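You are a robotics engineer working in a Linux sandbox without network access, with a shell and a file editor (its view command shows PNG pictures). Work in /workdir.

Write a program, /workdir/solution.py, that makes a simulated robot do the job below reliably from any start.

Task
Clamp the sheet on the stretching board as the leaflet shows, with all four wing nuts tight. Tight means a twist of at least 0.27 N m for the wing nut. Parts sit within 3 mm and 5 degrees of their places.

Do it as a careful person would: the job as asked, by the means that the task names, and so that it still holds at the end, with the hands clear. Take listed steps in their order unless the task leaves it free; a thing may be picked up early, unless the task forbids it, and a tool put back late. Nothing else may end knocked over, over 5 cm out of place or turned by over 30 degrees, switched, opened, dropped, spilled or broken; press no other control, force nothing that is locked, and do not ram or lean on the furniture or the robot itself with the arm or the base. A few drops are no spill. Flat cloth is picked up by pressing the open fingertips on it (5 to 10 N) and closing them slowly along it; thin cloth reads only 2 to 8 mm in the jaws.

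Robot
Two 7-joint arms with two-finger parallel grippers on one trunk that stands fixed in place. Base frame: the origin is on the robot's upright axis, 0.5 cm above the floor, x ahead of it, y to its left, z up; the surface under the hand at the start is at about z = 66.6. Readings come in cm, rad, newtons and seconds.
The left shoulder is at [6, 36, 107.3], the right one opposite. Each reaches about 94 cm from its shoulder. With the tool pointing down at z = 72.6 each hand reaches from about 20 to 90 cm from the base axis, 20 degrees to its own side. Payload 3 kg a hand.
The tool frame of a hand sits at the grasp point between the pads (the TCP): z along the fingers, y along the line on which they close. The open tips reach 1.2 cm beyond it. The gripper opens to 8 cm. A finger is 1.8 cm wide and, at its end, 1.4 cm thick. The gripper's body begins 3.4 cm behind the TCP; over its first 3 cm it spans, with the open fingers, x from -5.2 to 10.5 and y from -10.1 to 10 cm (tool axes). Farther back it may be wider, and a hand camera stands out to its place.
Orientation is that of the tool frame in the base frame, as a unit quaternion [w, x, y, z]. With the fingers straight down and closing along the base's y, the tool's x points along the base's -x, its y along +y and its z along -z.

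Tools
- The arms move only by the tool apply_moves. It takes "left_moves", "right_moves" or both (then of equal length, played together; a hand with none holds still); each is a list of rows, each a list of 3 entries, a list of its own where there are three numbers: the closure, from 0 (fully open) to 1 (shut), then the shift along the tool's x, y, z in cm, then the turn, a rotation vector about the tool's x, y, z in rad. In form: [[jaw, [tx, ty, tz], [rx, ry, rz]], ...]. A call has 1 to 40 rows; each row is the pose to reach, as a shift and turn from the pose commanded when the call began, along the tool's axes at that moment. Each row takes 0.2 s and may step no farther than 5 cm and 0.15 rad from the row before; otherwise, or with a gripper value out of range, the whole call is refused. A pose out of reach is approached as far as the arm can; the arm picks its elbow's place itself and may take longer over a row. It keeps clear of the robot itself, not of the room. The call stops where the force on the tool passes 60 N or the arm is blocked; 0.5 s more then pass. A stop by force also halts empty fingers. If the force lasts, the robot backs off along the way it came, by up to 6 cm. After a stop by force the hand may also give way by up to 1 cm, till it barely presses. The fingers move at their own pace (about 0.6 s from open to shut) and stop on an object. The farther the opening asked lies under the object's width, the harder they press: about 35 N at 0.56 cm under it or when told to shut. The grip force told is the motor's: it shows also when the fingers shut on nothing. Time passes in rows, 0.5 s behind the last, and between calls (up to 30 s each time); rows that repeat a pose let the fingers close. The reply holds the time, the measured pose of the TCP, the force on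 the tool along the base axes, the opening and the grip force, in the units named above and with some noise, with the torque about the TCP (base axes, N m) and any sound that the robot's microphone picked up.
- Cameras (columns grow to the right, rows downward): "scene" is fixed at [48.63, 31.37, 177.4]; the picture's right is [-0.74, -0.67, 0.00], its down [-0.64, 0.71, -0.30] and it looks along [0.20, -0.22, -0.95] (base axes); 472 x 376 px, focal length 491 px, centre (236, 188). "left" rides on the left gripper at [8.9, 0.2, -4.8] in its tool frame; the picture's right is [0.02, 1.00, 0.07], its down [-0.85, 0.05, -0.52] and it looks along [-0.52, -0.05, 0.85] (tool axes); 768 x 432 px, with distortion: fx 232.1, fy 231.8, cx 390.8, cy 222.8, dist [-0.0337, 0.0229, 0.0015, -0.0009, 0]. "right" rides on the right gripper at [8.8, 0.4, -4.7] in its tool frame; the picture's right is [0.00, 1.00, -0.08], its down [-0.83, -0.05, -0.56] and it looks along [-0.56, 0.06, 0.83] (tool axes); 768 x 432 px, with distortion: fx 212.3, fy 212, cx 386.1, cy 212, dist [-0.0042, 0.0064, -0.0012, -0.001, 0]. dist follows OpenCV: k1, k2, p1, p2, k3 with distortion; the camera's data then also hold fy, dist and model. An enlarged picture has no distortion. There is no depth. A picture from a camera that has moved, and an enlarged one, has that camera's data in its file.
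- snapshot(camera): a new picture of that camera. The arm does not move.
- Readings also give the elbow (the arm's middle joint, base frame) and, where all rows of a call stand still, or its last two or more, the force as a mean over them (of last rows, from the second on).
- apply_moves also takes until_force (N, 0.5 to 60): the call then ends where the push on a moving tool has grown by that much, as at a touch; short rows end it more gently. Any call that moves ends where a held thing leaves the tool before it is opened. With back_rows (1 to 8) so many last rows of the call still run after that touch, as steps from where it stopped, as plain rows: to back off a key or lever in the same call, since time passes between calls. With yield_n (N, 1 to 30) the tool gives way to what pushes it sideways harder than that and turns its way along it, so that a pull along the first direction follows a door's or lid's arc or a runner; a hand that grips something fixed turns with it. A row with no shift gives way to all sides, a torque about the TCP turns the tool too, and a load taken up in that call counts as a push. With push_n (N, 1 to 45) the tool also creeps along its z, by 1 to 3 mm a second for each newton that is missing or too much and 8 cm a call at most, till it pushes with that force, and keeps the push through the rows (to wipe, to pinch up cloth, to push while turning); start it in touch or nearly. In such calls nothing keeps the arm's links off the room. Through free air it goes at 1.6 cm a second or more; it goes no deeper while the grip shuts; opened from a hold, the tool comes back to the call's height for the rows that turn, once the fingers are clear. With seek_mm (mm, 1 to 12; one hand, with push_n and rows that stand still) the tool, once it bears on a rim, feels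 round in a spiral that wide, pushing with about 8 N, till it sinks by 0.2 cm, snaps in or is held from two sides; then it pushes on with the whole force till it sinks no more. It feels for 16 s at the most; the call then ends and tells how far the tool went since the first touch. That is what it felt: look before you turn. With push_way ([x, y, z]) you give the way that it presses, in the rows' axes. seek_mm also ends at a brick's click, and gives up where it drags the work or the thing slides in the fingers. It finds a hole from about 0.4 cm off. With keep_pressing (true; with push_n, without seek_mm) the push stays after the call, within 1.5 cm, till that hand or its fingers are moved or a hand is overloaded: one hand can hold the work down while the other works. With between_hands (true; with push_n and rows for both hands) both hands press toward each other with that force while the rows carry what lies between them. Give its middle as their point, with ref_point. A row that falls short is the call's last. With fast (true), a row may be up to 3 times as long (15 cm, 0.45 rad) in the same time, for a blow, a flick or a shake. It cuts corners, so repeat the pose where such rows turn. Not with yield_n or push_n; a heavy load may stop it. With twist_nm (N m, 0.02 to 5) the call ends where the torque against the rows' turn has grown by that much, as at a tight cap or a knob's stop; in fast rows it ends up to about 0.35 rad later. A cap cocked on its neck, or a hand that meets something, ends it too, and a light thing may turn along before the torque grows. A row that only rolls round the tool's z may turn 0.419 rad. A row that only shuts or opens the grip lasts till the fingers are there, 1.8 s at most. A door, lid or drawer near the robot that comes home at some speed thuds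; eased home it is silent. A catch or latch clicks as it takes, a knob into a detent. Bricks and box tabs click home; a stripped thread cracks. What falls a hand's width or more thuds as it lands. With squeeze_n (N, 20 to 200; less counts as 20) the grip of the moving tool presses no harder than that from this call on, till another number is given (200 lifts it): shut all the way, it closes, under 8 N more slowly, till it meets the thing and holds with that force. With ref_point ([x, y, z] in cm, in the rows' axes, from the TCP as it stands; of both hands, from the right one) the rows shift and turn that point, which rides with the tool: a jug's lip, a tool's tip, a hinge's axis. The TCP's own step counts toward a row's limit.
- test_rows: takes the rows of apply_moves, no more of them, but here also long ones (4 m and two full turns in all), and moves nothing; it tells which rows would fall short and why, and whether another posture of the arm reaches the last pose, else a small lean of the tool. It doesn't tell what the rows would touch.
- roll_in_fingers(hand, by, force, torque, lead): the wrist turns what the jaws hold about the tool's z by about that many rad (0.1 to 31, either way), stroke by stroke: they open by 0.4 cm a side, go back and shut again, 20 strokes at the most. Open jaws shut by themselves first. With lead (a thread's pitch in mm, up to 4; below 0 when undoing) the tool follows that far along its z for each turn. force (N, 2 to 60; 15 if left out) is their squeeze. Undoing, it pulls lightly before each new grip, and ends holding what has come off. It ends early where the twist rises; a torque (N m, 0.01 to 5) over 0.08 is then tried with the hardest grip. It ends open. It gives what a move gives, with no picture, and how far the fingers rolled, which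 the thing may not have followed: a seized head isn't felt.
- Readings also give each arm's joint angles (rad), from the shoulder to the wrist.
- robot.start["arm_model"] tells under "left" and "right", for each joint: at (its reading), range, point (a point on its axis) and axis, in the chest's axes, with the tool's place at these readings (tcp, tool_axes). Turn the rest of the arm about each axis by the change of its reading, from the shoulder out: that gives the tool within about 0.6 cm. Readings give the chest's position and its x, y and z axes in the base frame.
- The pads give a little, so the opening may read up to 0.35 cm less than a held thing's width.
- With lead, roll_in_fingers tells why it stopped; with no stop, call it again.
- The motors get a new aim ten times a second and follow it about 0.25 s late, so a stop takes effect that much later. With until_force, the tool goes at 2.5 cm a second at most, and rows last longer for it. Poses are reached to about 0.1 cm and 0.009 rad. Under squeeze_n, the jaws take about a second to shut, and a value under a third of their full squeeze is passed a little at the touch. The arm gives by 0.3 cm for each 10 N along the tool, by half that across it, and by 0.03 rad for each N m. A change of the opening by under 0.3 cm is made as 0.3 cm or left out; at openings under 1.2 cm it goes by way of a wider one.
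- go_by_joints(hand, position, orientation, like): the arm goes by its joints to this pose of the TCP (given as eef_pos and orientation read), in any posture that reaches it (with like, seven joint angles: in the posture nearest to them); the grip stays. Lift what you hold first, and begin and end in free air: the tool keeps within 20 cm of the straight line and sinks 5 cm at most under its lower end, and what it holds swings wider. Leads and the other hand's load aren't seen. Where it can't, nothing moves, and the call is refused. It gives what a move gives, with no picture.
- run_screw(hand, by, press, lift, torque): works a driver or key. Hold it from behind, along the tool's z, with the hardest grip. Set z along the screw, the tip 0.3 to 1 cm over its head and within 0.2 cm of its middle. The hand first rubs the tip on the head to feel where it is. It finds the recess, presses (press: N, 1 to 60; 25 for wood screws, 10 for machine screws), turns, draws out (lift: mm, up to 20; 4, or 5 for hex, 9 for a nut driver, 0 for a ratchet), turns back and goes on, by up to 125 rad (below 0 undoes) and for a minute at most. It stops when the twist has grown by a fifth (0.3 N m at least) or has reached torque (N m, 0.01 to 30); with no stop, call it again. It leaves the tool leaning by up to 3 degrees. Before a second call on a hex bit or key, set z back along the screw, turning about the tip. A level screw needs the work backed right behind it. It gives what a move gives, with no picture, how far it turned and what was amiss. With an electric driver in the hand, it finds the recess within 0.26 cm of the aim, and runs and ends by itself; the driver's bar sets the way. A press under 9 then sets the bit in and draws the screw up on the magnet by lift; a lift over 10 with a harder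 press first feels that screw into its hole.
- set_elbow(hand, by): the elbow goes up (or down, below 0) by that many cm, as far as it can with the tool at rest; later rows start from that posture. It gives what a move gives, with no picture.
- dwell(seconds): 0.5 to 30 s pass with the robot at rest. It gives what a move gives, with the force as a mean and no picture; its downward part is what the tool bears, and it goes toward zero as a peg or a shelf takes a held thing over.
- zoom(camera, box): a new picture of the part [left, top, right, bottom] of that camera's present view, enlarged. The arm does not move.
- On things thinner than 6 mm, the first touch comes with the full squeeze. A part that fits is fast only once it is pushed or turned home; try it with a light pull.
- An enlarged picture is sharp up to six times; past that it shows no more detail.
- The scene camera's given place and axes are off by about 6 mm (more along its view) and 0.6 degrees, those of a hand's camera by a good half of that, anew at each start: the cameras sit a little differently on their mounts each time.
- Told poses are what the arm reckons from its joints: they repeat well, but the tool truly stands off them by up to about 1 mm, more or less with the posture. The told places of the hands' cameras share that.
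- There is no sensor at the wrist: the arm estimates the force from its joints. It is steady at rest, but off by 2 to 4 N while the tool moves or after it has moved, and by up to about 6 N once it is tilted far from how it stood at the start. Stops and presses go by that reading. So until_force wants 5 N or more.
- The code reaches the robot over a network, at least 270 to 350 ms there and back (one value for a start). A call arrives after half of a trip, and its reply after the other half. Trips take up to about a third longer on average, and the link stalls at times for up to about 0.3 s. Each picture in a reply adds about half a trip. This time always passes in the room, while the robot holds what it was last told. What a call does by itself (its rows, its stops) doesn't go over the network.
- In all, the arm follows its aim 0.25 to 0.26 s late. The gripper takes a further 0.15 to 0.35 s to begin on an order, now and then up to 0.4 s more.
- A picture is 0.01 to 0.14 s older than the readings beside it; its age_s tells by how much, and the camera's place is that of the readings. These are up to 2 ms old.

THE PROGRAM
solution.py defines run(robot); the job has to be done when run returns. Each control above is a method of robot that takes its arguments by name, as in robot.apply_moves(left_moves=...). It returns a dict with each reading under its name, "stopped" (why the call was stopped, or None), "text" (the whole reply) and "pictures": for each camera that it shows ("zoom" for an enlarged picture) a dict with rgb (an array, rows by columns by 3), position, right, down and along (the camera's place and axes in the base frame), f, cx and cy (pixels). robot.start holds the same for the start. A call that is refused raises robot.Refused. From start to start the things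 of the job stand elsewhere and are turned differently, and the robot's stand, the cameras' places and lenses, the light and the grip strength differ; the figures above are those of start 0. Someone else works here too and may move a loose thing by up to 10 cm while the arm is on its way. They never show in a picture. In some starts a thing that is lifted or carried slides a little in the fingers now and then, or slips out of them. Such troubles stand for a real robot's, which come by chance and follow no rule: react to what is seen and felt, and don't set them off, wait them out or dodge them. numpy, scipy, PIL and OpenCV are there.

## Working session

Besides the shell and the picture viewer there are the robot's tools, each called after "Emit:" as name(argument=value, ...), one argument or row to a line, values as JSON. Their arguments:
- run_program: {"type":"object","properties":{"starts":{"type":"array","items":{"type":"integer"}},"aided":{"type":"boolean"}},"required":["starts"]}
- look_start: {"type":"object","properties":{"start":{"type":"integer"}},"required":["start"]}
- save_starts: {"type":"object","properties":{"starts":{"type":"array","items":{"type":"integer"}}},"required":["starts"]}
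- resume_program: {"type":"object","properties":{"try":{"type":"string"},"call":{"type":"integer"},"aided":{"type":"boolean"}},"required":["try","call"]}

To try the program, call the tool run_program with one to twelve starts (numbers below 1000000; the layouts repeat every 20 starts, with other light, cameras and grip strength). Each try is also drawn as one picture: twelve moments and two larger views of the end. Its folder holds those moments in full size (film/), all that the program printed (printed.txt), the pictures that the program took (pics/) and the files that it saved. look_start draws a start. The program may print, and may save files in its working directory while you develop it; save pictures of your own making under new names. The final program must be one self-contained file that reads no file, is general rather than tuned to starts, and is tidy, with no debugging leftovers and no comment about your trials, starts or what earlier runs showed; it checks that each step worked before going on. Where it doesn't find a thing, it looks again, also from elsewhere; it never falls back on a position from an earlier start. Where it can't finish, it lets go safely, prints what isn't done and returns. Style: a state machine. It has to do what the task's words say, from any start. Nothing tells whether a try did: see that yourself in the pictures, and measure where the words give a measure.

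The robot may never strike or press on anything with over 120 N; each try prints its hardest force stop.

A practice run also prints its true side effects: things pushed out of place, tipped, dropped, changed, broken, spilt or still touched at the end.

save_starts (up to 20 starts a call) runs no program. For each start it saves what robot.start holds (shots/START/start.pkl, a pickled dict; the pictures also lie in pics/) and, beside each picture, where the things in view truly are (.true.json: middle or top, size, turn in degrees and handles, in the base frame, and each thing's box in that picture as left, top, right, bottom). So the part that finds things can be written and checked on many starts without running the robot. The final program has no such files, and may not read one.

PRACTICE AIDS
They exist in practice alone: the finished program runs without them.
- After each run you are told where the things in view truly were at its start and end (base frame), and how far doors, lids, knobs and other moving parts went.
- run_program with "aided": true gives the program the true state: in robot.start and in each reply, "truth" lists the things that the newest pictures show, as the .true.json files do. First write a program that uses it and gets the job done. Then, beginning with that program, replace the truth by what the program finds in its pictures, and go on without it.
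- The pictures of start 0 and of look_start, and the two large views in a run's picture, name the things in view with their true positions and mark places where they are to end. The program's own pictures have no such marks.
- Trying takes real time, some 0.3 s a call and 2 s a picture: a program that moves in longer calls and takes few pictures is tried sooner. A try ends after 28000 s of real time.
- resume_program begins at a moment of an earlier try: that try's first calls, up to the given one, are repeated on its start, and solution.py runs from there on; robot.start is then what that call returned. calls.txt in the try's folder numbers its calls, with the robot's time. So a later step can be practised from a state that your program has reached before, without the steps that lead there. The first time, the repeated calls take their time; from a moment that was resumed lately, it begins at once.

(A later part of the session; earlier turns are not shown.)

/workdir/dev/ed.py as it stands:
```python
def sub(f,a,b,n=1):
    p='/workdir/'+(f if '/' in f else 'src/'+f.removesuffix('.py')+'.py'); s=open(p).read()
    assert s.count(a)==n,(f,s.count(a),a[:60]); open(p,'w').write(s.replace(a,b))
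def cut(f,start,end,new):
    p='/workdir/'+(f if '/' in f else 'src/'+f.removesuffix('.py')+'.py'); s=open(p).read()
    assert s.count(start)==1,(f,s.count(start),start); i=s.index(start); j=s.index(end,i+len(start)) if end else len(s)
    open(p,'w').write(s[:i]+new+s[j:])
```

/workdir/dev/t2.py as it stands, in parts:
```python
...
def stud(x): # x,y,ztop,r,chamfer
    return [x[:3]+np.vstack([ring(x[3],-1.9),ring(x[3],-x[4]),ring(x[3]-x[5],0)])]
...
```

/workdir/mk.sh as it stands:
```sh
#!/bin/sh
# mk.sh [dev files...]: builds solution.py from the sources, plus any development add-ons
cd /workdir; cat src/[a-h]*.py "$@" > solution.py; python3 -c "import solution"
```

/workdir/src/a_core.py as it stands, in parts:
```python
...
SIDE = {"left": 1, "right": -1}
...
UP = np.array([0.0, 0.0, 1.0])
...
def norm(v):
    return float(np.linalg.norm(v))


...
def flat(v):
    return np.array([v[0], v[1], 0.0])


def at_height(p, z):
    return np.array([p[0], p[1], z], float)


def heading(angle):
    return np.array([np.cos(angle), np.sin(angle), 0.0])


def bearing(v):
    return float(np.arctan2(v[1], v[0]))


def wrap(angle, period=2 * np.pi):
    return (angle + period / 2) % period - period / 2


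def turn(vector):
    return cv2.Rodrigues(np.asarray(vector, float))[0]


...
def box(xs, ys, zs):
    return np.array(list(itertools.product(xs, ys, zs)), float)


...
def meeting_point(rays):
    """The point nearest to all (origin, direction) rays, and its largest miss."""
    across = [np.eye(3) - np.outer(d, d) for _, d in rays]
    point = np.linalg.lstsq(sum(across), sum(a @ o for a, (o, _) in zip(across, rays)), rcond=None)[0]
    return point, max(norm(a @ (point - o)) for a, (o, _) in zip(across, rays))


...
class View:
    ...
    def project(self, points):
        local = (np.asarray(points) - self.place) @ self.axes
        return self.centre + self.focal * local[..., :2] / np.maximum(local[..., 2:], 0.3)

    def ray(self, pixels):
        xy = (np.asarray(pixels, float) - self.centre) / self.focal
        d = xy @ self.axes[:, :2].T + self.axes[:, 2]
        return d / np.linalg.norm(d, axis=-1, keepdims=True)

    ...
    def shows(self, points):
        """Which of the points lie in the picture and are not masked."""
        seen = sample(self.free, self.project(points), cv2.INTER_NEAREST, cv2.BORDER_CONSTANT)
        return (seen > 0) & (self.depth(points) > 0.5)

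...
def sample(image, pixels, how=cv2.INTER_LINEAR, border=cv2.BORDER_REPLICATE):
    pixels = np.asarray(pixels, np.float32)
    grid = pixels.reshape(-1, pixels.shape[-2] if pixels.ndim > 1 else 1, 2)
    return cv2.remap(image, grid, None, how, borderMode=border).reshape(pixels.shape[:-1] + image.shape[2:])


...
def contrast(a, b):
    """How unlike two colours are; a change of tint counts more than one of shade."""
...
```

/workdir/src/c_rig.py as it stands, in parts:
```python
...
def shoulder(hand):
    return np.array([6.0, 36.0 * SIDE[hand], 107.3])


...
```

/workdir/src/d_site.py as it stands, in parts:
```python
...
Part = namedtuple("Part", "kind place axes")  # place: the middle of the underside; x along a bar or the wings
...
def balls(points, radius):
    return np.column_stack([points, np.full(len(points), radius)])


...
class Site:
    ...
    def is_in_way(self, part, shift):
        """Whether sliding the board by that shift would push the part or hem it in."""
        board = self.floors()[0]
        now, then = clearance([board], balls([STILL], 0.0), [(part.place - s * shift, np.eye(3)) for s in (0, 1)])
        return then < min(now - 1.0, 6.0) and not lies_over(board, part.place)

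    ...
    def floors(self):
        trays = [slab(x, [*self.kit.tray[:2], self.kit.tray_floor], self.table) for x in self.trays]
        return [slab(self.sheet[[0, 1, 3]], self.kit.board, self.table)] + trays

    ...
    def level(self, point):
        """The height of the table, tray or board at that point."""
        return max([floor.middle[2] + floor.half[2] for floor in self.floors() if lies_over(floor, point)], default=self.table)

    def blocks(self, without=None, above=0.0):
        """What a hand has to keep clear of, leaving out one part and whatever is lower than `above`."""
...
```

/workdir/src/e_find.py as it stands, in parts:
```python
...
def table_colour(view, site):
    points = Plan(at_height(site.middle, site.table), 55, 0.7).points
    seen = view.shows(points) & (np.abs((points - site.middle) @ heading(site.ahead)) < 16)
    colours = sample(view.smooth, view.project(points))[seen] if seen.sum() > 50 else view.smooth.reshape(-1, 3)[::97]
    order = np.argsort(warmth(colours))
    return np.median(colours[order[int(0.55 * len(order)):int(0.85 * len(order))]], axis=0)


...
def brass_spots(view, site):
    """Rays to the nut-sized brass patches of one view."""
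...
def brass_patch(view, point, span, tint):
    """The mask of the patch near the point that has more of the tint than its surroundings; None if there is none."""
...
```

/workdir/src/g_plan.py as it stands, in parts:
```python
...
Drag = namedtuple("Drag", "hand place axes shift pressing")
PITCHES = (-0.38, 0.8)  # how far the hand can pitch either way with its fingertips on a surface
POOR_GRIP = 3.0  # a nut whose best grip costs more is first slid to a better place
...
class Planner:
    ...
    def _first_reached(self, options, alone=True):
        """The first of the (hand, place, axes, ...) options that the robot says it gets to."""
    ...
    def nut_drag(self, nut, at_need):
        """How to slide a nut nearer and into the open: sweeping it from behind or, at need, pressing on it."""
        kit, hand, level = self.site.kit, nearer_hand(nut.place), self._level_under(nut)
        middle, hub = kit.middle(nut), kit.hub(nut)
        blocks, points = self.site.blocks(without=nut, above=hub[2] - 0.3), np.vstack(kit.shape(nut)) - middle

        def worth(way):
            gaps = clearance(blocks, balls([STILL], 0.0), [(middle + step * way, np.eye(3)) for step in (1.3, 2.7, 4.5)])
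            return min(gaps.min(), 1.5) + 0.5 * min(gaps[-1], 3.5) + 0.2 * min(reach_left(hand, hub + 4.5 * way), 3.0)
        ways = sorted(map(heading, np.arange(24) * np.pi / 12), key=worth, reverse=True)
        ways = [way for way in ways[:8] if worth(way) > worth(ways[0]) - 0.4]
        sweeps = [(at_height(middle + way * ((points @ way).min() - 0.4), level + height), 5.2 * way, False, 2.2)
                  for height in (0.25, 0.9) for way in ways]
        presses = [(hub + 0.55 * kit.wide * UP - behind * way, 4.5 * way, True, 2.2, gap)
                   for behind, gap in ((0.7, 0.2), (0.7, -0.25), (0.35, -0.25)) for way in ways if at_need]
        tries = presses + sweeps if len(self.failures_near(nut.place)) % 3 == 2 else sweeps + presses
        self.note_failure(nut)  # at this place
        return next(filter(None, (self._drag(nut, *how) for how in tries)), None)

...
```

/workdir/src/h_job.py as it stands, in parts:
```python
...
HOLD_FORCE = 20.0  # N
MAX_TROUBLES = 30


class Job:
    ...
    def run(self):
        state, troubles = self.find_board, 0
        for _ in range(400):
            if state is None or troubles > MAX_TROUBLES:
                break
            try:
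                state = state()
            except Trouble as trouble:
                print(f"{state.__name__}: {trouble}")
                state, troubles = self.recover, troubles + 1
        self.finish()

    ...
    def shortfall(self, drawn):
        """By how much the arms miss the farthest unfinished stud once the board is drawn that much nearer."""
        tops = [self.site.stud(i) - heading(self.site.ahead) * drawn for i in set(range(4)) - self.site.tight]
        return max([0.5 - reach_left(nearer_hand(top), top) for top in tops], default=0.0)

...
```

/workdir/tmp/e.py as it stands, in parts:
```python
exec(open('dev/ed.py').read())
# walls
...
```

```bash
cd /workdir && cat src/e_find.py
```

```text
# ------------------------------------------------------------------ finding things


class Plan:
    """A square grid on a level, on which views are laid out as if seen from straight above."""

    def __init__(self, middle, half, per_cm):
        self.per_cm = per_cm
        self.points = middle + self.offsets(half)

    def offsets(self, half):
        steps = np.arange(-int(half * self.per_cm), int(half * self.per_cm) + 1) / self.per_cm
        return np.stack(np.meshgrid(steps, steps, [0.0], indexing="ij"), axis=-1)[:, :, 0]

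    def lay_out(self, view):
        return sample(view.smooth, view.project(self.points)), view.shows(self.points)

    def search(self, image, pattern, half, yaws, allowed=1.0):
        """The (x, y, yaw) at which the image is highest on the pattern's first area against its second."""
        best, best_score = None, -np.inf
        for yaw in yaws:
            local = self.offsets(half) @ turn(UP * yaw)
            high, low = pattern(local[..., 0], local[..., 1])
            score = cv2.filter2D(image.astype(np.float32), -1, high / high.sum() - low / low.sum()) * allowed
            if score.max() > best_score:
                best, best_score = at_height(self.points.reshape(-1, 3)[score.argmax()], yaw), float(score.max())
        return best, best_score


def rectangle(length, width, border=1.5):
    def pattern(u, v):
        outside = np.maximum(np.abs(u) - length / 2, np.abs(v) - width / 2)
        return outside < 0, (outside > 0.3) & (outside < border)
    return pattern


def foot_line(length, depth):
    def pattern(u, v):
        inside = (u > 0) & (u < depth) & (np.abs(v) < length / 2)
        return inside, (u > -2) & (u < 1) & (np.abs(v) < length / 2 + 3) & ~inside
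    return pattern


def last_line(u, v):
    return (np.abs(u) < 0.6) & (np.abs(v) < 20), (u > 3) & (u < 20) & (np.abs(v) < 20)


def brassiness(rgb):
    return np.log((rgb[..., 1] + 15.0) / (rgb[..., 2] + 15.0))


def table_colour(view, site):
    points = Plan(at_height(site.middle, site.table), 55, 0.7).points
    seen = view.shows(points) & (np.abs((points - site.middle) @ heading(site.ahead)) < 16)
    colours = sample(view.smooth, view.project(points))[seen] if seen.sum() > 50 else view.smooth.reshape(-1, 3)[::97]
    order = np.argsort(warmth(colours))
    return np.median(colours[order[int(0.55 * len(order)):int(0.85 * len(order))]], axis=0)


def find_surroundings(views, site):
    """The trays, and the leaflet and walls that the hands have to keep clear of."""
    kit, plan = site.kit, Plan(at_height(site.middle, site.table), 85, 2)
    board = site.floors()[0]
    sums = np.zeros((4,) + plan.points.shape[:2])
    for view in views:
        (colours, seen), table = plan.lay_out(view), table_colour(view, site)
        cooler = warmth(table) - warmth(colours)
        edge = np.maximum(*[contrast(np.roll(colours, 1, axis), np.roll(colours, -1, axis)) for axis in (0, 1)])
        votes = [seen, (cooler > 0.28) & (colours[..., 0] < 0.8 * table[0]), cooler > 0.18, edge > 0.1]
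        sums += np.array(votes) * seen * np.linalg.norm(plan.points - view.place, axis=2) ** -3.0
    local = (plan.points - site.middle) @ turn(UP * site.ahead)
    off_board = np.any(np.abs((plan.points - board.middle) @ board.axes) > board.half + 0.5, axis=2)
    tray_like, paper_like, edge_like = (sums[1:] + 0.4e-12) / (sums[0] + 1e-12) * off_board
    brush = cv2.getStructuringElement(cv2.MORPH_ELLIPSE, (15, 15))  # wide enough to cover the bars in a tray
    tray_like = cv2.morphologyEx(tray_like, cv2.MORPH_CLOSE, brush)
    trays, screens = [], {}
    for side in (1, -1):
        x, score = plan.search(tray_like, rectangle(*kit.tray[:2]), 23, site.ahead + np.arange(-0.8, 0.81, 0.04),
                               (np.abs(side * local[..., 1] - 30) < 16) & (np.abs(local[..., 0]) < 25))
        if score > 0.3:
            x, _ = fit_outline(views, lambda y: [corners(slab(y, kit.tray, site.table))], x, [1, 1, 0.05],
                               (1.0, 0.5, 0.25), strength=to_warmer)
            trays.append(x)
            paper_like *= np.any(np.abs((plan.points - at_height(x, site.table)) @ turn(UP * x[2])) > kit.tray / 2 + 1, axis=2)
    x, score = plan.search(paper_like, foot_line(38 * kit.wide, 3), 28, site.ahead + np.arange(-0.9, 0.91, 0.04),
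                           (np.abs(local[..., 0] - 23) < 14) & (np.abs(local[..., 1]) < 25))
    if score > 0.45:
        axes, half = turn(UP * x[2]) @ turn([0, 0.58, 0]), np.array([1.5, 20.5, 14.5]) * kit.wide
        screens["leaflet"] = Block(at_height(x, site.table) + axes @ (half * [1, 0, 1]), axes, half)
    for side in (1, -1):  # a wall shows as an end of the table with nothing to be seen beyond it
        x, score = plan.search(edge_like, last_line, 30, site.ahead + side * np.pi / 2 + np.arange(-0.6, 0.61, 0.03),
                               (np.abs(side * local[..., 1] - 62) < 14) & (np.abs(local[..., 0]) < 25))
        across = (plan.points - at_height(x, site.table)) @ turn(UP * x[2])
        beyond = edge_like[(across[..., 0] > 4) & (np.abs(across[..., 1]) < 45) & (sums[0] > 0)]
        if score > 0.8 and beyond.sum() < 0.07 * len(beyond):
            screens[f"wall {side}"] = slab(x + 5 * heading(x[2]), [10, 200, 100], site.table)
    return trays, screens


def fit_board(view, site, guess, reaches, unsure=None):
    """The board's (x, y, yaw) from the part of the sheet that the seated bars leave in view, and its support.

    Each bar has some play on its studs. The side of the seat `unsure` is left out.
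    """
    (length, width), axes = site.sheet[4:] / 2, turn(UP * site.sheet[3])
    margins = [box([s * length, s * (length + 2)], [-width - 2, width + 2], [0]) for s in (1, -1)]
    margins += [box([-length - 2, length + 2], [s * width, s * (width + 2)], [0]) for s in (1, -1)]
    bars = [relative(site.bar_in(seat), site.middle, axes) for seat in site.seated]
    left_out = STILL if unsure is None else (site.bar_in(unsure).place - site.middle) @ axes

    def frame(y):
        plays = 0.08 + 0.2 * np.tanh(y[3:])
        shifted = [bar._replace(place=bar.place + play * unit(bar.place)) for bar, play in zip(bars, plays)]
        pieces = margins + [piece for bar in shifted for piece in site.kit.shape(bar)]
        return placed(pieces, at_height(y, site.sheet[2]), turn(UP * y[2]))

    def on_rim(points):
        local = (points - at_height(x, site.sheet[2])) @ turn(UP * x[2])
        sure = local @ left_out <= norm(left_out) * (norm(left_out) - site.kit.bar_width)
        return sure & np.all(np.abs(local[:, :2]) < [length + 0.1, width + 0.1], axis=1)

    x = np.append(guess, np.zeros(len(bars)))
    for reach in reaches:
        rim = leaving_paper(view, at_height(x, site.sheet[2]), reach)
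        x, support = fit_outline([view], frame, x, [1, 1, 0.1] + [0.2] * len(bars), [reach],
                                 strength=lambda wood, paper: rim(paper, wood), wanted=on_rim, pale=True)
    return x[:3], support[0]


def search_board(view, site):
    """The board's rough (x, y, yaw) after it has been moved."""
    plan = Plan(site.middle, 32, 3)
    colours, seen = plan.lay_out(view)
    paper = colours[..., 2] / np.percentile(colours[seen][:, 2], 97) - warmth(colours)
    return plan.search(np.where(seen, paper, np.median(paper)), rectangle(*site.sheet[4:] - 0.8), 18,
                       site.sheet[3] + np.arange(-1.2, 1.21, 0.04), np.linalg.norm(plan.points - site.middle, axis=2) < 18)[0]


def room_in_front(views, site):
    """How far the board's middle is from the table's front edge, along the board's axis."""
    steps = np.arange(site.front + 2, 45, 0.5)
    points = at_height(site.middle, site.table) + (box(-steps, np.linspace(-9, 9, 19), [0]) @ turn(UP * site.ahead).T)
    bare = np.zeros(len(points))
    for view in views:
        bare += view.shows(points) & (contrast(sample(view.smooth, view.project(points)), table_colour(view, site)) < 0.3)
    beyond = np.mean(bare.reshape(len(steps), -1) > 0, axis=1) < 0.5
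    return steps[np.argmax(beyond)] if beyond.any() else steps[-1]


def find_holes(view, site):
    """The small dark spots on wood that one view shows, on the level of a bar's top in its tray."""
    kit = site.kit
    plan = Plan(view.on_level(view.size / 2, site.table + kit.tray_floor + kit.bar_height), 36, 7)
    colours, seen = plan.lay_out(view)
    shade = np.log(colours[..., 0] + 10)
    around = (np.abs(np.linalg.norm(plan.offsets(1.0), axis=2) - 0.68 * kit.wide) < 0.08).astype(np.uint8)
    wood = seen & (warmth(colours) > warmth(table_colour(view, site)) - 0.35)
    depth = (cv2.erode(shade, around) - shade) * cv2.erode(wood.astype(np.uint8), around)
    peaks = (depth > 0.08) & (depth == cv2.dilate(depth, np.ones((7, 7))))
    return plan.points[peaks][np.argsort(-depth[peaks])[:24]]


def guess_bars(view, site):
    """Bars that could lie between two holes: an even strip with an edge along each side."""
    kit, table, guesses = site.kit, table_colour(view, site), []
    for (a, b), (kind, spacing, hole_level) in itertools.product(
            itertools.combinations(find_holes(view, site), 2),
            (("long", 2 * kit.studs[0], kit.bar_height), ("short", 2 * kit.studs[1], kit.bar_height / 2))):
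        shrink = spacing / norm(b - a)
        if not 0.88 < shrink < 1.07:
            continue
        bar = Part(kind, view.place + shrink * ((a + b) / 2 - view.place) - UP * hole_level, turn(UP * bearing(b - a)))
        spots = box(np.linspace(-0.38, 0.38, 16) * spacing, np.array([-0.7, -0.25, 0.25, 0.7]) * kit.bar_width, [kit.bar_height])
        colours = sample(view.smooth, view.project(bar.place + spots @ bar.axes.T)).reshape(16, 4, 3)
        even = np.mean(contrast(colours[:, 1:3], np.median(colours[:, 1], axis=0)) < 0.25)
        edged = np.mean(contrast(colours[:, [1, 2]], colours[:, [0, 3]]) > 0.1)
        wooden = np.mean(warmth(colours[:, 1:3]) > warmth(table) - 0.12)
        if min(even, wooden) > 0.7 and edged > 0.55:
            guesses.append((even + edged, bar))
    return guesses


def fit_part(views, kit, part, spread, reaches, pivot=None, **search):
    """Refine a part's pose; spread and reaches say how far. Also gives each view's support."""
    pivot = kit.middle(part) if pivot is None else pivot

    def moved(x):
        change = turn(part.axes @ x[3:])
        return Part(part.kind, pivot + part.axes @ x[:3] + change @ (part.place - pivot), change @ part.axes)
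    x, support = fit_outline(views, lambda y: kit.shape(moved(y)), np.zeros(6), spread, reaches, **search)
    return moved(x), support


def overlap_bars(a, b):
    """Whether two bars would take up the same room."""
    along, across, up = np.abs((a.place - b.place) @ b.axes)
    return along < 12 and across < 1.5 and up < 1.0 and abs(a.axes[:, 0] @ b.axes[:, 0]) > 0.9


def find_bars(views, site):
    """The bars that are not in their seats."""
    found = []
    for _, guess in sorted((g for view in views for g in guess_bars(view, site)), key=lambda g: -g[0])[:24]:
        near = sorted((v for v in views if v.shows(guess.place)), key=lambda v: norm(v.place - guess.place))[:3]
        if len(near) > 1 and site.on_table(guess.place) and all(norm(flat(guess.place - f[1].place)) > 2 for f in found):
            bar, support = fit_part(near, site.kit, guess, [1, 1, 1, 0.03, 0.05, 0.05], (0.6, 0.4, 0.25, 0.15))
            if sorted(support)[-2] > 0.75 and -0.5 < bar.place[2] - site.level(bar.place) < 5:
                found.append((np.mean(support), bar))
    bars = [site.bar_in(seat) for seat in site.seated]
    for _, bar in sorted(found, key=lambda f: -f[0]):
        if sum(other.kind == bar.kind for other in bars) < 2 and not any(overlap_bars(bar, other) for other in bars):
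            bars.append(bar)
    return bars[len(site.seated):]


def bar_on_studs(views, site, seat):
    """The bar that has at least one of its holes at a stud of the seat; None if none shows there."""
    kit, feet = site.kit, [at_height(site.stud(i), site.sheet[2]) for i in seat[1:]]
    on_top, across = UP * (kit.studs[2] - kit.lap[seat[0]]), site.bar_in(seat).axes[:, 1]
    strays = [on_top] + [across * aside for aside in (1.7, -1.7, 3.0, -3.0, 4.5, -4.5)]
    best, best_support = None, 0.65
    for shifts in [(UP * 0.2, UP * 0.2), (on_top, on_top)] + [(STILL, s)[::way] for s in strays for way in (1, -1)]:
        a, b = np.add(feet, shifts)
        axes = turn(UP * bearing(b - a)) @ turn([0, (a - b)[2] / norm(a - b), 0])
        bar, support = fit_part(views, kit, Part(seat[0], (a + b) / 2, axes), [0.2, 0.2, 0.3, 0.01, 0.03, 0.03],
                                (0.5, 0.3, 0.15))
        if np.mean(support) > best_support and min(norm(flat(off)) for off in site.holes_off(bar, seat)) < 0.5:
            best, best_support = bar, np.mean(support) + 0.03
    return best


def brass_spots(view, site):
    """Rays to the nut-sized brass patches of one view."""
    plan = Plan(view.on_level(view.size / 2, site.table + 1), 40, 5)
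    (colours, seen), table = plan.lay_out(view), table_colour(view, site)
    brass = brassiness(colours) - brassiness(table) - np.abs(redness(colours) - redness(table) - 0.1)
    bars = [corners(grown(site.kit.block(bar), 0.3)) for bar in site.bars()]
    on_bar = sample(view.cover(bars), view.project(plan.points), cv2.INTER_NEAREST) > 0
    for floor, border in zip(site.floors(), (3.8 * site.kit.wide, 0.9, 0.9)):  # the sheet and the trays are judged apart
        inside = seen & ~on_bar & np.all(np.abs((plan.points - floor.middle) @ floor.axes)[..., :2] < floor.half[:2] - border, axis=2)
        if inside.any():
            brass[inside] = brassiness(colours[inside]) - np.median(brassiness(colours[inside]))
    brass -= 0.25 * on_bar
    brass = np.clip((brass - 0.15) / 0.3, 0, 1).astype(np.float32) * seen
    near, wide = (cv2.GaussianBlur(brass, (0, 0), size * site.kit.wide * plan.per_cm) for size in (0.85, 2.5))
    peaks = (near - 1.2 * wide > 0.09) & (near == cv2.dilate(near, np.ones((15, 15))))
    return [(view.place, unit(point - view.place)) for point in plan.points[peaks]]


def find_nuts(views, site, keen):
    """Roughly where loose nuts are: brass patches on which two views agree; if keen, also those of a single view."""
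    rays = [ray for view in views for ray in brass_spots(view, site) if ray[1][2] < -0.5]
    meetings = sorted(((*meeting_point([rays[i], rays[j]]), i, j) for i, j in itertools.combinations(range(len(rays)), 2)
                       if norm(rays[i][0] - rays[j][0]) > 5), key=lambda m: m[1] + 0.3 * abs(m[0][2] - site.level(m[0]) - 0.7))
    if keen:
        meetings += [(origin + way * (site.table + 1 - origin[2]) / way[2], 0.0, i, i) for i, (origin, way) in enumerate(rays)]
    points, used = [], set()
    for point, miss, i, j in meetings:
        if miss < 0.7 and -1.5 < point[2] - site.table < 6.5 and site.on_table(point, 12.0 * keen) and not used & {i, j}:
            used |= {n for n, (origin, way) in enumerate(rays) if norm(np.cross(point - origin, way)) < 1.7}
            perched = point[2] > site.level(point) + 2.0
            points.append(point - 0.7 * UP if perched else at_height(point, site.level(point)))
    return [Part("nut", point, np.eye(3)) for point in points if all(norm(flat(point - site.stud(i))) > 1.8 for i in site.capped)]


def brass_patch(view, point, span, tint):
    """The mask of the patch near the point that has more of the tint than its surroundings; None if there is none."""
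    brass, free = tint[0] * brassiness(view.smooth) + tint[1] * redness(view.smooth), view.free > 0
    rows, columns = np.indices(brass.shape)
    middle, scale = view.project(point), view.px_per_cm(point)
    for _ in range(3):
        distance = np.hypot(columns - middle[0], rows - middle[1]) / scale / span
        inner, outer = brass[(distance < 0.6) & free], brass[(distance > 0.7) & (distance < 1.2) & free]
        if min(len(inner), len(outer)) < 200:
            return None
        high, low = np.percentile(inner, 93), np.percentile(outer, 80)
        if high - low < 0.25:
            return None
        mask = (brass > low + 0.35 * (high - low)) & (distance < 0.8) & free
        middle = np.argwhere(mask & (distance < 0.6)).mean(axis=0)[::-1]
    brush = cv2.getStructuringElement(cv2.MORPH_ELLIPSE, (int(0.06 * scale) * 2 + 1,) * 2)
    mask = cv2.morphologyEx(cv2.morphologyEx(mask.astype(np.uint8), cv2.MORPH_CLOSE, brush), cv2.MORPH_OPEN, brush)
    count, labels = cv2.connectedComponents(mask)
    mask = np.isin(labels, [i for i in range(1, count) if distance[labels == i].mean() < 0.5]).astype(np.uint8)
    return mask if mask.sum() > 0.06 * (scale * span) ** 2 else None


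def leaving_brass(inner, outer):
    return np.maximum(brassiness(inner) - brassiness(outer), 0) * 0.5 + 0.3 * contrast(inner, outer)


def nut_postures():
    """Ways in which a nut may stand, lie or lean, each with how unlikely it is."""
    yaws = np.arange(0, 2 * np.pi, np.pi / 9)
    postures = [(0.0, turn(UP * yaw)) for yaw in yaws[:9]]
    for yaw, tip, roll in itertools.product(yaws, (0.5, 1.05, 1.57, 2.08, 2.6), (-0.8, -0.3, 0, 0.3, 0.8)):
        at_rest = tip == 1.57 and abs(roll) < 0.5 or (tip, roll) == (2.08, 0)
        postures.append((0.0 if at_rest else 0.04, turn(UP * yaw) @ turn([tip, 0, 0]) @ turn(UP * roll)))
    return postures


def match_nut(views, masks, kit, middle, alone):
    """The nut about that middle which fits the masks best, and how well. If not alone, they may hold a second one."""
    def overlap(nut):
        shares = []
        for view, mask in zip(views, masks):
            cover = view.cover(kit.shape(nut)) & view.free
            mask = mask if alone else mask & view.cover([corners(kit.block(nut))])
            shares.append(np.count_nonzero(cover & mask) / max(np.count_nonzero(cover | mask), 1))
        return np.mean(shares)
    guesses = [(doubt, Part("nut", middle - axes[:, 2] * 0.75 * kit.high, axes)) for doubt, axes in nut_postures()]
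    fits = [fit_part(views, kit, guess, [0.3] * 6, (0.4, 0.3, 0.15, 0.08), strength=leaving_brass)
            for _, guess in sorted(guesses, key=lambda g: g[0] - overlap(g[1]))[:5]]
    return max(((overlap(nut) + np.mean(support), nut) for nut, support in fits), key=lambda fit: fit[0])


def fit_nut(views, kit, point):
    """The pose of the nut near the point, from close views; None if no nut is there."""
    for tint in ((1.0, -0.7), (1.0, 1.0), (0.0, 2.0)):  # brass looks yellow, orange or red, as the light falls
        masks = [brass_patch(view, point, kit.span, tint) for view in views]
        if any(mask is None for mask in masks):
            continue
        rays = [(view.place, view.ray(np.argwhere(mask).mean(axis=0)[::-1])) for view, mask in zip(views, masks)]
        middle = meeting_point(rays)[0]
        quality, nut = match_nut(views, masks, kit, middle, True)
        if quality > 1.35:
            return nut
        if masks[0].sum() > 0.3 * (views[0].px_per_cm(middle) * kit.span) ** 2:
            quality, nut = max((match_nut(views, masks, kit, middle + shift, False) for shift in ring(1.1, 0, 8)),
                               key=lambda fit: fit[0])
            if quality > 1.6:
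                return nut
    return None
```

```bash
cd /workdir && cat > dev/lint.py <<'E'
import ast,re,glob,collections
src=''.join(open(f).read() for f in sorted(glob.glob('/workdir/src/[a-h]*.py'))); T=ast.parse(src)
words=collections.Counter(re.findall(r'\w+',src))
for n in ast.walk(T):
    if isinstance(n,(ast.FunctionDef,ast.ClassDef)):
        if words[n.name]<2 and n.name!='__init__': print('unused',n.name)
        if isinstance(n,ast.FunctionDef):
            loads={x.id for x in ast.walk(n) if isinstance(x,ast.Name) and isinstance(x.ctx,ast.Load)}
            for v in {x.id for x in ast.walk(n) if isinstance(x,ast.Name) and isinstance(x.ctx,ast.Store)}|{a.arg for a in n.args.args}:
                if v not in loads and v not in('_','self'): print('unused local',n.name,v)
for n in T.body:
    if isinstance(n,ast.Assign):
        for x in ast.walk(n.targets[0]):
            if isinstance(x,ast.Name) and words[x.id]<2: print('unused const',x.id)
    if isinstance(n,(ast.Import,ast.ImportFrom)):
        for a in n.names:
            if words[a.asname or a.name]<2: print('unused import',a.name)
L=src.split('\n'); print(len(L),'lines;',{w:sum(len(l)>w for l in L) for w in (100,120,125,130,135)})
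E
python3 dev/lint.py; sed -n 1,45p src/a_core.py; df -h /workdir | tail -1; nproc
```

```text
2351 lines; {100: 305, 120: 52, 125: 27, 130: 3, 135: 0}
import itertools
from collections import namedtuple

import cv2
import numpy as np
from scipy.optimize import least_squares
from scipy.spatial.transform import Rotation

# ------------------------------------------------------------------ geometry

HANDS = ("left", "right")
SIDE = {"left": 1, "right": -1}
OTHER = {"left": "right", "right": "left"}
UP = np.array([0.0, 0.0, 1.0])
STILL = np.zeros(3)
FINGERS_DOWN = np.diag([-1.0, 1.0, -1.0])
TIP = 1.2  # how far the fingertips reach beyond the TCP
WRIST = 20.7  # how far the wrist lies behind it


def norm(v):
    return float(np.linalg.norm(v))


def unit(v):
    return np.asarray(v, float) / max(norm(v), 1e-9)


def flat(v):
    return np.array([v[0], v[1], 0.0])


def at_height(p, z):
    return np.array([p[0], p[1], z], float)


def heading(angle):
    return np.array([np.cos(angle), np.sin(angle), 0.0])


def bearing(v):
    return float(np.arctan2(v[1], v[0]))


def wrap(angle, period=2 * np.pi):
/dev/vda        252G  4.2G   78G   6% /
2
```

```bash
cd /workdir && for m in black autopep8 yapf pyflakes pycodestyle; do python3 -c "import $m" 2>/dev/null && echo have $m; done; awk 'length>120 {sub(/src\//,"",FILENAME); print substr(FILENAME,1,1) FNR ":" $0}' src/*.py | sed 's/: */: /'
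```

```text
b84: edges = [(hand, Edges(view, parts, max(2.5, reach * view.px_per_cm(x[:3])), leaving_paper(view, x, reach), pale=True))
c34: return [(start[0] + s * (end[0] - start[0]), turn(lean0 + s * (lean1 - lean0)) @ tool_axes(yaw0 + s * (yaw1 - yaw0)))
c47: leaning, upright = (SIDE[hand] * (12.5 * line + swing * unit(up - line * (up @ line)))[1] for up in (-axes[:, 2], UP))
c75: """For these joint angles, in the chest's axes: the TCP, the tool's axes, and a point on each joint's axis and its way."""
c158: rows = [(jaw, start_axes.T @ (place - start), turn_vector(start_axes.T @ axes)) for place, axes in poses[:40]]
c174: count = next((i for i, elbow in enumerate(elbows) if i >= least and swings_out(hand, chest + elbow, *poses[i])), None)
c223: self.call("go_by_joints", hand=hand, position=place.tolist(), orientation=list(self.now[hand + "_orientation"]),
c232: return self.play({hand: [(self.jaw[hand], STILL, UP * angle * (i + 1) / count) for i in range(count)]}, **options)
d212: return max([floor.middle[2] + floor.half[2] for floor in self.floors() if lies_over(floor, point)], default=self.table)
e86: paper_like *= np.any(np.abs((plan.points - at_height(x, site.table)) @ turn(UP * x[2])) > kit.tray / 2 + 1, axis=2)
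e138: site.sheet[3] + np.arange(-1.2, 1.21, 0.04), np.linalg.norm(plan.points - site.middle, axis=2) < 18)[0]
e147: bare += view.shows(points) & (contrast(sample(view.smooth, view.project(points)), table_colour(view, site)) < 0.3)
e175: spots = box(np.linspace(-0.38, 0.38, 16) * spacing, np.array([-0.7, -0.25, 0.25, 0.7]) * kit.bar_width, [kit.bar_height])
e207: if len(near) > 1 and site.on_table(guess.place) and all(norm(flat(guess.place - f[1].place)) > 2 for f in found):
e241: for floor, border in zip(site.floors(), (3.8 * site.kit.wide, 0.9, 0.9)):  # the sheet and the trays are judged apart
e242: inside = seen & ~on_bar & np.all(np.abs((plan.points - floor.middle) @ floor.axes)[..., :2] < floor.half[:2] - border, axis=2)
e255: meetings = sorted(((*meeting_point([rays[i], rays[j]]), i, j) for i, j in itertools.combinations(range(len(rays)), 2)
e256: if norm(rays[i][0] - rays[j][0]) > 5), key=lambda m: m[1] + 0.3 * abs(m[0][2] - site.level(m[0]) - 0.7))
e258: meetings += [(origin + way * (site.table + 1 - origin[2]) / way[2], 0.0, i, i) for i, (origin, way) in enumerate(rays)]
e261: if miss < 0.7 and -1.5 < point[2] - site.table < 6.5 and site.on_table(point, 12.0 * keen) and not used & {i, j}:
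e265: return [Part("nut", point, np.eye(3)) for point in points if all(norm(flat(point - site.stud(i))) > 1.8 for i in site.capped)]
f27: shape.append(balls(held.place + box(np.linspace(-length, length, 25), [-width, 0, width], [0]) @ held.axes.T, 0.2))
f106: cost = sum(sight_cost(eye, (target - place) @ axes) + 0.7 * (not can_reach(hand, place, axes)) for place, _ in poses)
f156: fits = [(*fit_board(view, site, site.sheet[[0, 1, 3]], these, unsure), view) for these in (reaches[2:], reaches)]
g103: best = self._first_reached(sorted((o for o, found in zip(options, gaps) if found > gap), key=lambda o: o[3]), alone)
g131: options.append((abs(wrap(bearing(along) - bearing(near - shoulder(hand)) + 0.3 * SIDE[hand])), studs, from_ends))
g139: for side, pitch, skew in itertools.product((1, -1), (-0.36, -0.27, -0.18, 0.0, 0.3, 0.6, 0.75), (0.0, 0.15, -0.15)):
g151: """The same for pinches of the hub, each varied in yaw, pitch, and its shift along the tool's x and y and upward."""
g178: plain = itertools.product(np.arange(16) * np.pi / 8, (0.0, -0.3, 0.3, 0.6, 0.78), (0.0, 0.6, -0.6), [0.0], [0.0])
g192: skews = np.arange(24) * np.pi / 12 if pressing else np.add.outer((0, np.pi), (0, 0.25, -0.25, 0.5, -0.5)).ravel()
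g201: gaps = self.mover.clearance([(place + step * way, axes) for step in steps], 0.0, without=part, above=spot[2] - 0.1)
g206: options.append((cost - 0.3 * steps[clear][-1], Drag(hand, place, axes, steps[clear][-1] * way, pressing)))
g216: gaps = clearance(blocks, balls([STILL], 0.0), [(middle + step * way, np.eye(3)) for step in (1.3, 2.7, 4.5)])
g235: inward, aside = (axis * np.sign(axis @ way) for axis, way in zip(tray.axes.T, (shoulder(hand) - tray.middle, away)))
g248: blocks, body = site.blocks(**which), balls(box(np.linspace(-0.5, 0.5, 25) * length, [0], [height / 2]), width / 2)
g254: if (gaps.min() > min(gaps[0], 0.3) - 0.2 and (site.middle - bar.place - shift) @ heading(site.ahead) < site.room - 5
g262: """The tool's pose that rests the held part on the board: a nut standing if it can be, else with its axis level."""
g266: turns = [(cost, tool_axes(yaw, pitch)) for cost, pitch in resting_pitches(held) for yaw in np.arange(24) * np.pi / 12]
g290: other = np.vstack([balls(busy + box([0], [0], [4, 8, 12, 16]), 12.0), forearm_balls(OTHER[hand], busy, FINGERS_DOWN)])
g298: own = np.vstack([balls(place + BODY_BALLS[:, :3] @ axes.T, BODY_BALLS[:, 3]), forearm_balls(hand, place, axes)])
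h45: outlooks = [None] + [(x, y, pitch) for y in (18, 34) for x, pitch in ((50, 0.3), (44, -0.15), (64, 0.3), (40, 0.4))]
h50: rig.move(camera, np.array([x, 5 + y * SIDE[camera], heights[camera]]), tool_axes(0, pitch), hold=2, opening=0)
h82: self.mover.travel(hand, within_reach(hand, site.middle + 4.8 * UP + 7 * axes[:, 0], axes), axes, opening=0, hold=3)
h149: urgent = [nut for nut in site.nuts() if site.is_in_way(nut, way_home) and len(self.planner.failures_near(nut.place, 5)) < 5]
h174: way = min(next((d for d in np.arange(3.0, 20.0, 0.5) if self.shortfall(d) < -1.5), 20.0), site.room - site.front + 1.5)
h205: stopped = rig.play({hand: [(1.0, step @ rig.pose(hand)[1], STILL) for step in steps] for hand in HANDS}, until_force=35)
h299: self.grasp = planner.bar_grasp(self.part, nearer_hand(self.part.place), from_ends, (0.0, -0.2, -0.36, 0.3, 0.55, 0.75))
h322: if (bar.place - site.middle) @ heading(site.ahead) > site.front and site.is_in_way(bar, 3 * heading(site.ahead)):
h362: fits = [fit_part([view], self.site.kit, guess, spread, (0.4, 0.15, 0.06, 0.03), pivot=tool[0]) for guess in guesses]
h377: both = iter([(0, 0), (0.15, 0), (-0.15, 0), (0, 0.15), (0, -0.15), (0.3, 0), (-0.3, 0), (0.15, 0.15), (-0.15, -0.15)])
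h387: self.see_held_bar([0.5, 0.1, 0.2, 0.01, 0.05, 0.02], box([0, -0.7, 0.7, -1.4, 1.4], [0], [0, -0.5, 0.5]))
h502: nut, support = fit_part([view], kit, expected, [0.2, 0.1, 0.05, 0.2, 0.02, 0.1], (0.3, 0.15, 0.06), strength=leaving_brass)
```

```bash
cd /workdir && cat > dev/wrap.py <<'E'
"""Breaks over-long lines inside brackets; the syntax tree must stay the same."""
import ast,glob,io,tokenize
W=120
for f in sorted(glob.glob('/workdir/src/[a-h]*.py')):
    src=open(f).read(); before=ast.dump(ast.parse(src)); L=src.split('\n'); stack=[]; cands={}; prev=None
    for t in tokenize.generate_tokens(io.StringIO(src).readline):
        r,c=t.start
        if stack and prev and prev.start[0]==r and len(L[r-1])>W and (prev.string==',' or t.string in('for','if','and','or')) and t.type!=tokenize.COMMENT:
            head,tail=L[r-1][:c].rstrip(),' '*stack[-1][0]+L[r-1][c:]
            if len(head)<=W and len(tail)<=W and tail.strip() and not (prev.string==',' and stack[-1][1]):
                cands.setdefault(r,[]).append((len(stack)-.5*(t.string=='for'),-c if t.string!='for' else c,head,tail))
        if t.type==tokenize.OP and t.string in '([{': stack.append([c+1,False])
        elif t.type==tokenize.OP and t.string in ')]}': stack.pop()
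        elif stack and t.string in('for','lambda'): stack[-1][1]=True
        elif stack and t.string in('in',':'): stack[-1][1]=False
        prev=t
    for r,c in cands.items(): L[r-1]='\n'.join(min(c)[2:])
    out='\n'.join(L); assert ast.dump(ast.parse(out))==before; open(f,'w').write(out)
    for i,l in enumerate(out.split('\n')):
        if len(l)>W: print('LONG',f,i+1,l.strip())
E
cat > tmp/e9.py <<'E'
exec(open('dev/ed.py').read())
sub('a_core','''import itertools
''','''"""Clamp the sheet on the stretching board as the leaflet shows.

The two short bars go over the corner studs first, then the two long ones; a wing nut is then screwed onto each
stud and tightened while the other hand holds the board. Everything is found by fitting the kit's shapes to the
cameras' pictures. `Job`, at the end of this file, is the state machine. Units are cm, rad, N and N m.
"""
import itertools
''')
sub('c_rig','''"""For these joint angles, in the chest's axes: the TCP, the tool's axes, and a point on each joint's axis and its way."""''','''"""For these joint angles, in the chest's axes: the TCP, the tool's axes, and each joint's place and axis."""''')
sub('g_plan','''"""The same for pinches of the hub, each varied in yaw, pitch, and its shift along the tool's x and y and upward."""''','''"""The same for pinches of the hub, varied in yaw, pitch, and shift along the tool's x, its y and upward."""''')
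sub('g_plan','''"""The tool's pose that rests the held part on the board: a nut standing if it can be, else with its axis level."""''','''"""The tool's pose that rests the held part on the board: a nut standing if it can be, else lying."""''')
sub('e_find','''    for floor, border in zip(site.floors(), (3.8 * site.kit.wide, 0.9, 0.9)):  # the sheet and the trays are judged apart
        inside = seen & ~on_bar & np.all(np.abs((plan.points - floor.middle) @ floor.axes)[..., :2] < floor.half[:2] - border, axis=2)
''','''    for floor, border in zip(site.floors(), (3.8 * site.kit.wide, 0.9, 0.9)):  # sheet and trays are judged apart
        local = (plan.points - floor.middle) @ floor.axes
        inside = seen & ~on_bar & np.all(np.abs(local[..., :2]) < floor.half[:2] - border, axis=2)
''')
sub('e_find','''            paper_like *= np.any(np.abs((plan.points - at_height(x, site.table)) @ turn(UP * x[2])) > kit.tray / 2 + 1, axis=2)
''','''            from_tray = (plan.points - at_height(x, site.table)) @ turn(UP * x[2])
            paper_like *= np.any(np.abs(from_tray) > kit.tray / 2 + 1, axis=2)
''')
sub('e_find','''        bare += view.shows(points) & (contrast(sample(view.smooth, view.project(points)), table_colour(view, site)) < 0.3)
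''','''        colours = sample(view.smooth, view.project(points))
        bare += view.shows(points) & (contrast(colours, table_colour(view, site)) < 0.3)
''')
sub('e_find','''        if len(near) > 1 and site.on_table(guess.place) and all(norm(flat(guess.place - f[1].place)) > 2 for f in found):
''','''        is_new = all(norm(flat(guess.place - known.place)) > 2 for _, known in found)
        if len(near) > 1 and site.on_table(guess.place) and is_new:
''')
cut('e_find','''    rays = [ray for view in views for ray in brass_spots(view, site) if ray[1][2] < -0.5]''','def brass_patch(','''    rays = [ray for view in views for ray in brass_spots(view, site) if ray[1][2] < -0.5]

    def rays_through(point):
        return {n for n, (origin, way) in enumerate(rays) if norm(np.cross(point - origin, way)) < 1.7}
    pairs = [(i, j) for i, j in itertools.combinations(range(len(rays)), 2) if norm(rays[i][0] - rays[j][0]) > 5]
    meetings = [(*meeting_point([rays[i], rays[j]]), {i, j}) for i, j in pairs]
    meetings.sort(key=lambda m: m[1] + 0.3 * abs(m[0][2] - site.level(m[0]) - 0.7))
    fitted = [site.stud(i) for i in site.capped]
    if keen:
        explained = set().union(*map(rays_through, fitted))
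        meetings += [(origin + way * (site.table + 1 - origin[2]) / way[2], 0.0, {i})
                     for i, (origin, way) in enumerate(rays) if i not in explained]
    points, used = [], set()
    for point, miss, witnesses in meetings:
        on_table = -1.5 < point[2] - site.table < 6.5 and site.on_table(point, 12.0 * keen)
        if miss < 0.7 and on_table and not used & witnesses:
            used |= rays_through(point)
            perched = point[2] > site.level(point) + 2.0
            points.append(point - 0.7 * UP if perched else at_height(point, site.level(point)))
    return [Part("nut", point, np.eye(3)) for point in points if all(norm(flat(point - top)) > 1.8 for top in fitted)]


''')
sub('g_plan','''        skews = np.arange(24) * np.pi / 12 if pressing else np.add.outer((0, np.pi), (0, 0.25, -0.25, 0.5, -0.5)).ravel()''','''        skews = ALL_ROUND if pressing else np.add.outer((0, np.pi), (0, 0.25, -0.25, 0.5, -0.5)).ravel()''')
sub('g_plan','''map(heading, np.arange(24) * np.pi / 12)''','''map(heading, ALL_ROUND)''')
sub('g_plan','''for yaw in np.arange(24) * np.pi / 12]''','''for yaw in ALL_ROUND]''')
sub('g_plan','''PITCHES = (''','''ALL_ROUND = np.arange(24) * np.pi / 12
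PITCHES = (''')
sub('g_plan','''        best = self._first_reached(sorted((o for o, found in zip(options, gaps) if found > gap), key=lambda o: o[3]), alone)
''','''        clear = [option for option, found in zip(options, gaps) if found > gap]
        best = self._first_reached(sorted(clear, key=lambda option: option[3]), alone)
''')
sub('g_plan','''                options.append((abs(wrap(bearing(along) - bearing(near - shoulder(hand)) + 0.3 * SIDE[hand])), studs, from_ends))
''','''                askew = abs(wrap(bearing(along) - bearing(near - shoulder(hand)) + 0.3 * SIDE[hand]))
                options.append((askew, studs, from_ends))
''')
sub('g_plan','''        blocks, body = site.blocks(**which), balls(box(np.linspace(-0.5, 0.5, 25) * length, [0], [height / 2]), width / 2)
''','''        blocks = site.blocks(**which)
        body = balls(box(np.linspace(-0.5, 0.5, 25) * length, [0], [height / 2]), width / 2)
''')
sub('g_plan','''            if (gaps.min() > min(gaps[0], 0.3) - 0.2 and (site.middle - bar.place - shift) @ heading(site.ahead) < site.room - 5
''','''            stays_on_table = (site.middle - bar.place - shift) @ heading(site.ahead) < site.room - 5
            if (stays_on_table and gaps.min() > min(gaps[0], 0.3) - 0.2
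''')
sub('h_job','''        way = min(next((d for d in np.arange(3.0, 20.0, 0.5) if self.shortfall(d) < -1.5), 20.0), site.room - site.front + 1.5)
''','''        wanted = next((way for way in np.arange(3.0, 20.0, 0.5) if self.shortfall(way) < -1.5), 20.0)
        way = min(wanted, site.room - site.front + 1.5)
''')
sub('h_job','''        if (bar.place - site.middle) @ heading(site.ahead) > site.front and site.is_in_way(bar, 3 * heading(site.ahead)):
''','''        ahead = heading(site.ahead)
        if (bar.place - site.middle) @ ahead > site.front and site.is_in_way(bar, 3 * ahead):
''')
sub('h_job','''            except Trouble as trouble:
                print(f"{state.__name__}: {trouble}")''','''            except (Trouble, *FAILED_FITS) as trouble:
                print(f"{state.__name__}: {trouble}")''')
sub('h_job','''MAX_TROUBLES = 30
''','''MAX_TROUBLES = 30
FAILED_FITS = (ValueError, IndexError, np.linalg.LinAlgError, cv2.error)  # from a picture that shows nothing usable
''')
E
python3 tmp/e9.py && python3 dev/wrap.py && python3 dev/lint.py && diff tmp/src_034/h_job.py src/h_job.py | grep '^>' | cut -c1-130 | head -40; grep -n -i -e "start [0-9]" -e trial -e debug -e "open(" -e pickle src/*.py; grep -n "print(" src/*.py | cut -c1-140
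```

```text
2408 lines; {100: 283, 120: 0, 125: 0, 130: 0, 135: 0}
> FAILED_FITS = (ValueError, IndexError, np.linalg.LinAlgError, cv2.error)  # from a picture that shows nothing usable
>             except (Trouble, *FAILED_FITS) as trouble:
>         outlooks = [None] + [(x, y, pitch)
>                              for y in (18, 34) for x, pitch in ((50, 0.3), (44, -0.15), (64, 0.3), (40, 0.4))]
>                     rig.move(camera, np.array([x, 5 + y * SIDE[camera], heights[camera]]), tool_axes(0, pitch), hold=2,
>                              opening=0)
>             self.mover.travel(hand, within_reach(hand, site.middle + 4.8 * UP + 7 * axes[:, 0], axes), axes, opening=0,
>                               hold=3)
>         urgent = [nut for nut in site.nuts() if site.is_in_way(nut, way_home)
>                   and len(self.planner.failures_near(nut.place, 5)) < 5]
>         wanted = next((way for way in np.arange(3.0, 20.0, 0.5) if self.shortfall(way) < -1.5), 20.0)
>         way = min(wanted, site.room - site.front + 1.5)
>         stopped = rig.play({hand: [(1.0, step @ rig.pose(hand)[1], STILL) for step in steps] for hand in HANDS},
>                            until_force=35)
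>         self.grasp = planner.bar_grasp(self.part, nearer_hand(self.part.place), from_ends,
>                                        (0.0, -0.2, -0.36, 0.3, 0.55, 0.75))
>         ahead = heading(site.ahead)
>         if (bar.place - site.middle) @ ahead > site.front and site.is_in_way(bar, 3 * ahead):
>         fits = [fit_part([view], self.site.kit, guess, spread, (0.4, 0.15, 0.06, 0.03), pivot=tool[0])
>                 for guess in guesses]
>         both = iter([(0, 0), (0.15, 0), (-0.15, 0), (0, 0.15), (0, -0.15), (0.3, 0), (-0.3, 0), (0.15, 0.15),
>                      (-0.15, -0.15)])
>                 self.see_held_bar([0.5, 0.1, 0.2, 0.01, 0.05, 0.02],
>                                   box([0, -0.7, 0.7, -1.4, 1.4], [0], [0, -0.5, 0.5]))
>         nut, support = fit_part([view], kit, expected, [0.2, 0.1, 0.05, 0.2, 0.02, 0.1], (0.3, 0.15, 0.06),
>                                 strength=leaving_brass)
src/h_job.py:37:                print(f"{state.__name__}: {trouble}")
src/h_job.py:608:            print("Not done: the stretching board wasn't found.")
src/h_job.py:614:                print(f"While taking the hands away: {trouble}")
src/h_job.py:617:            print(f"Not done: {bars} bars are not in place and {nuts} wing nuts are not tight.")
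src/h_job.py:619:            print("The sheet is clamped, but the board is not back in its place.")
src/h_job.py:621:            print("Done: all four bars are in place and all four wing nuts are tight.")
```

```bash
cd /workdir && ./mk.sh && rm -rf tmp/src_035 && cp -r src tmp/src_035 && tail -4 solution.py
```

```text
def run(robot):
    Job(robot).run()
```

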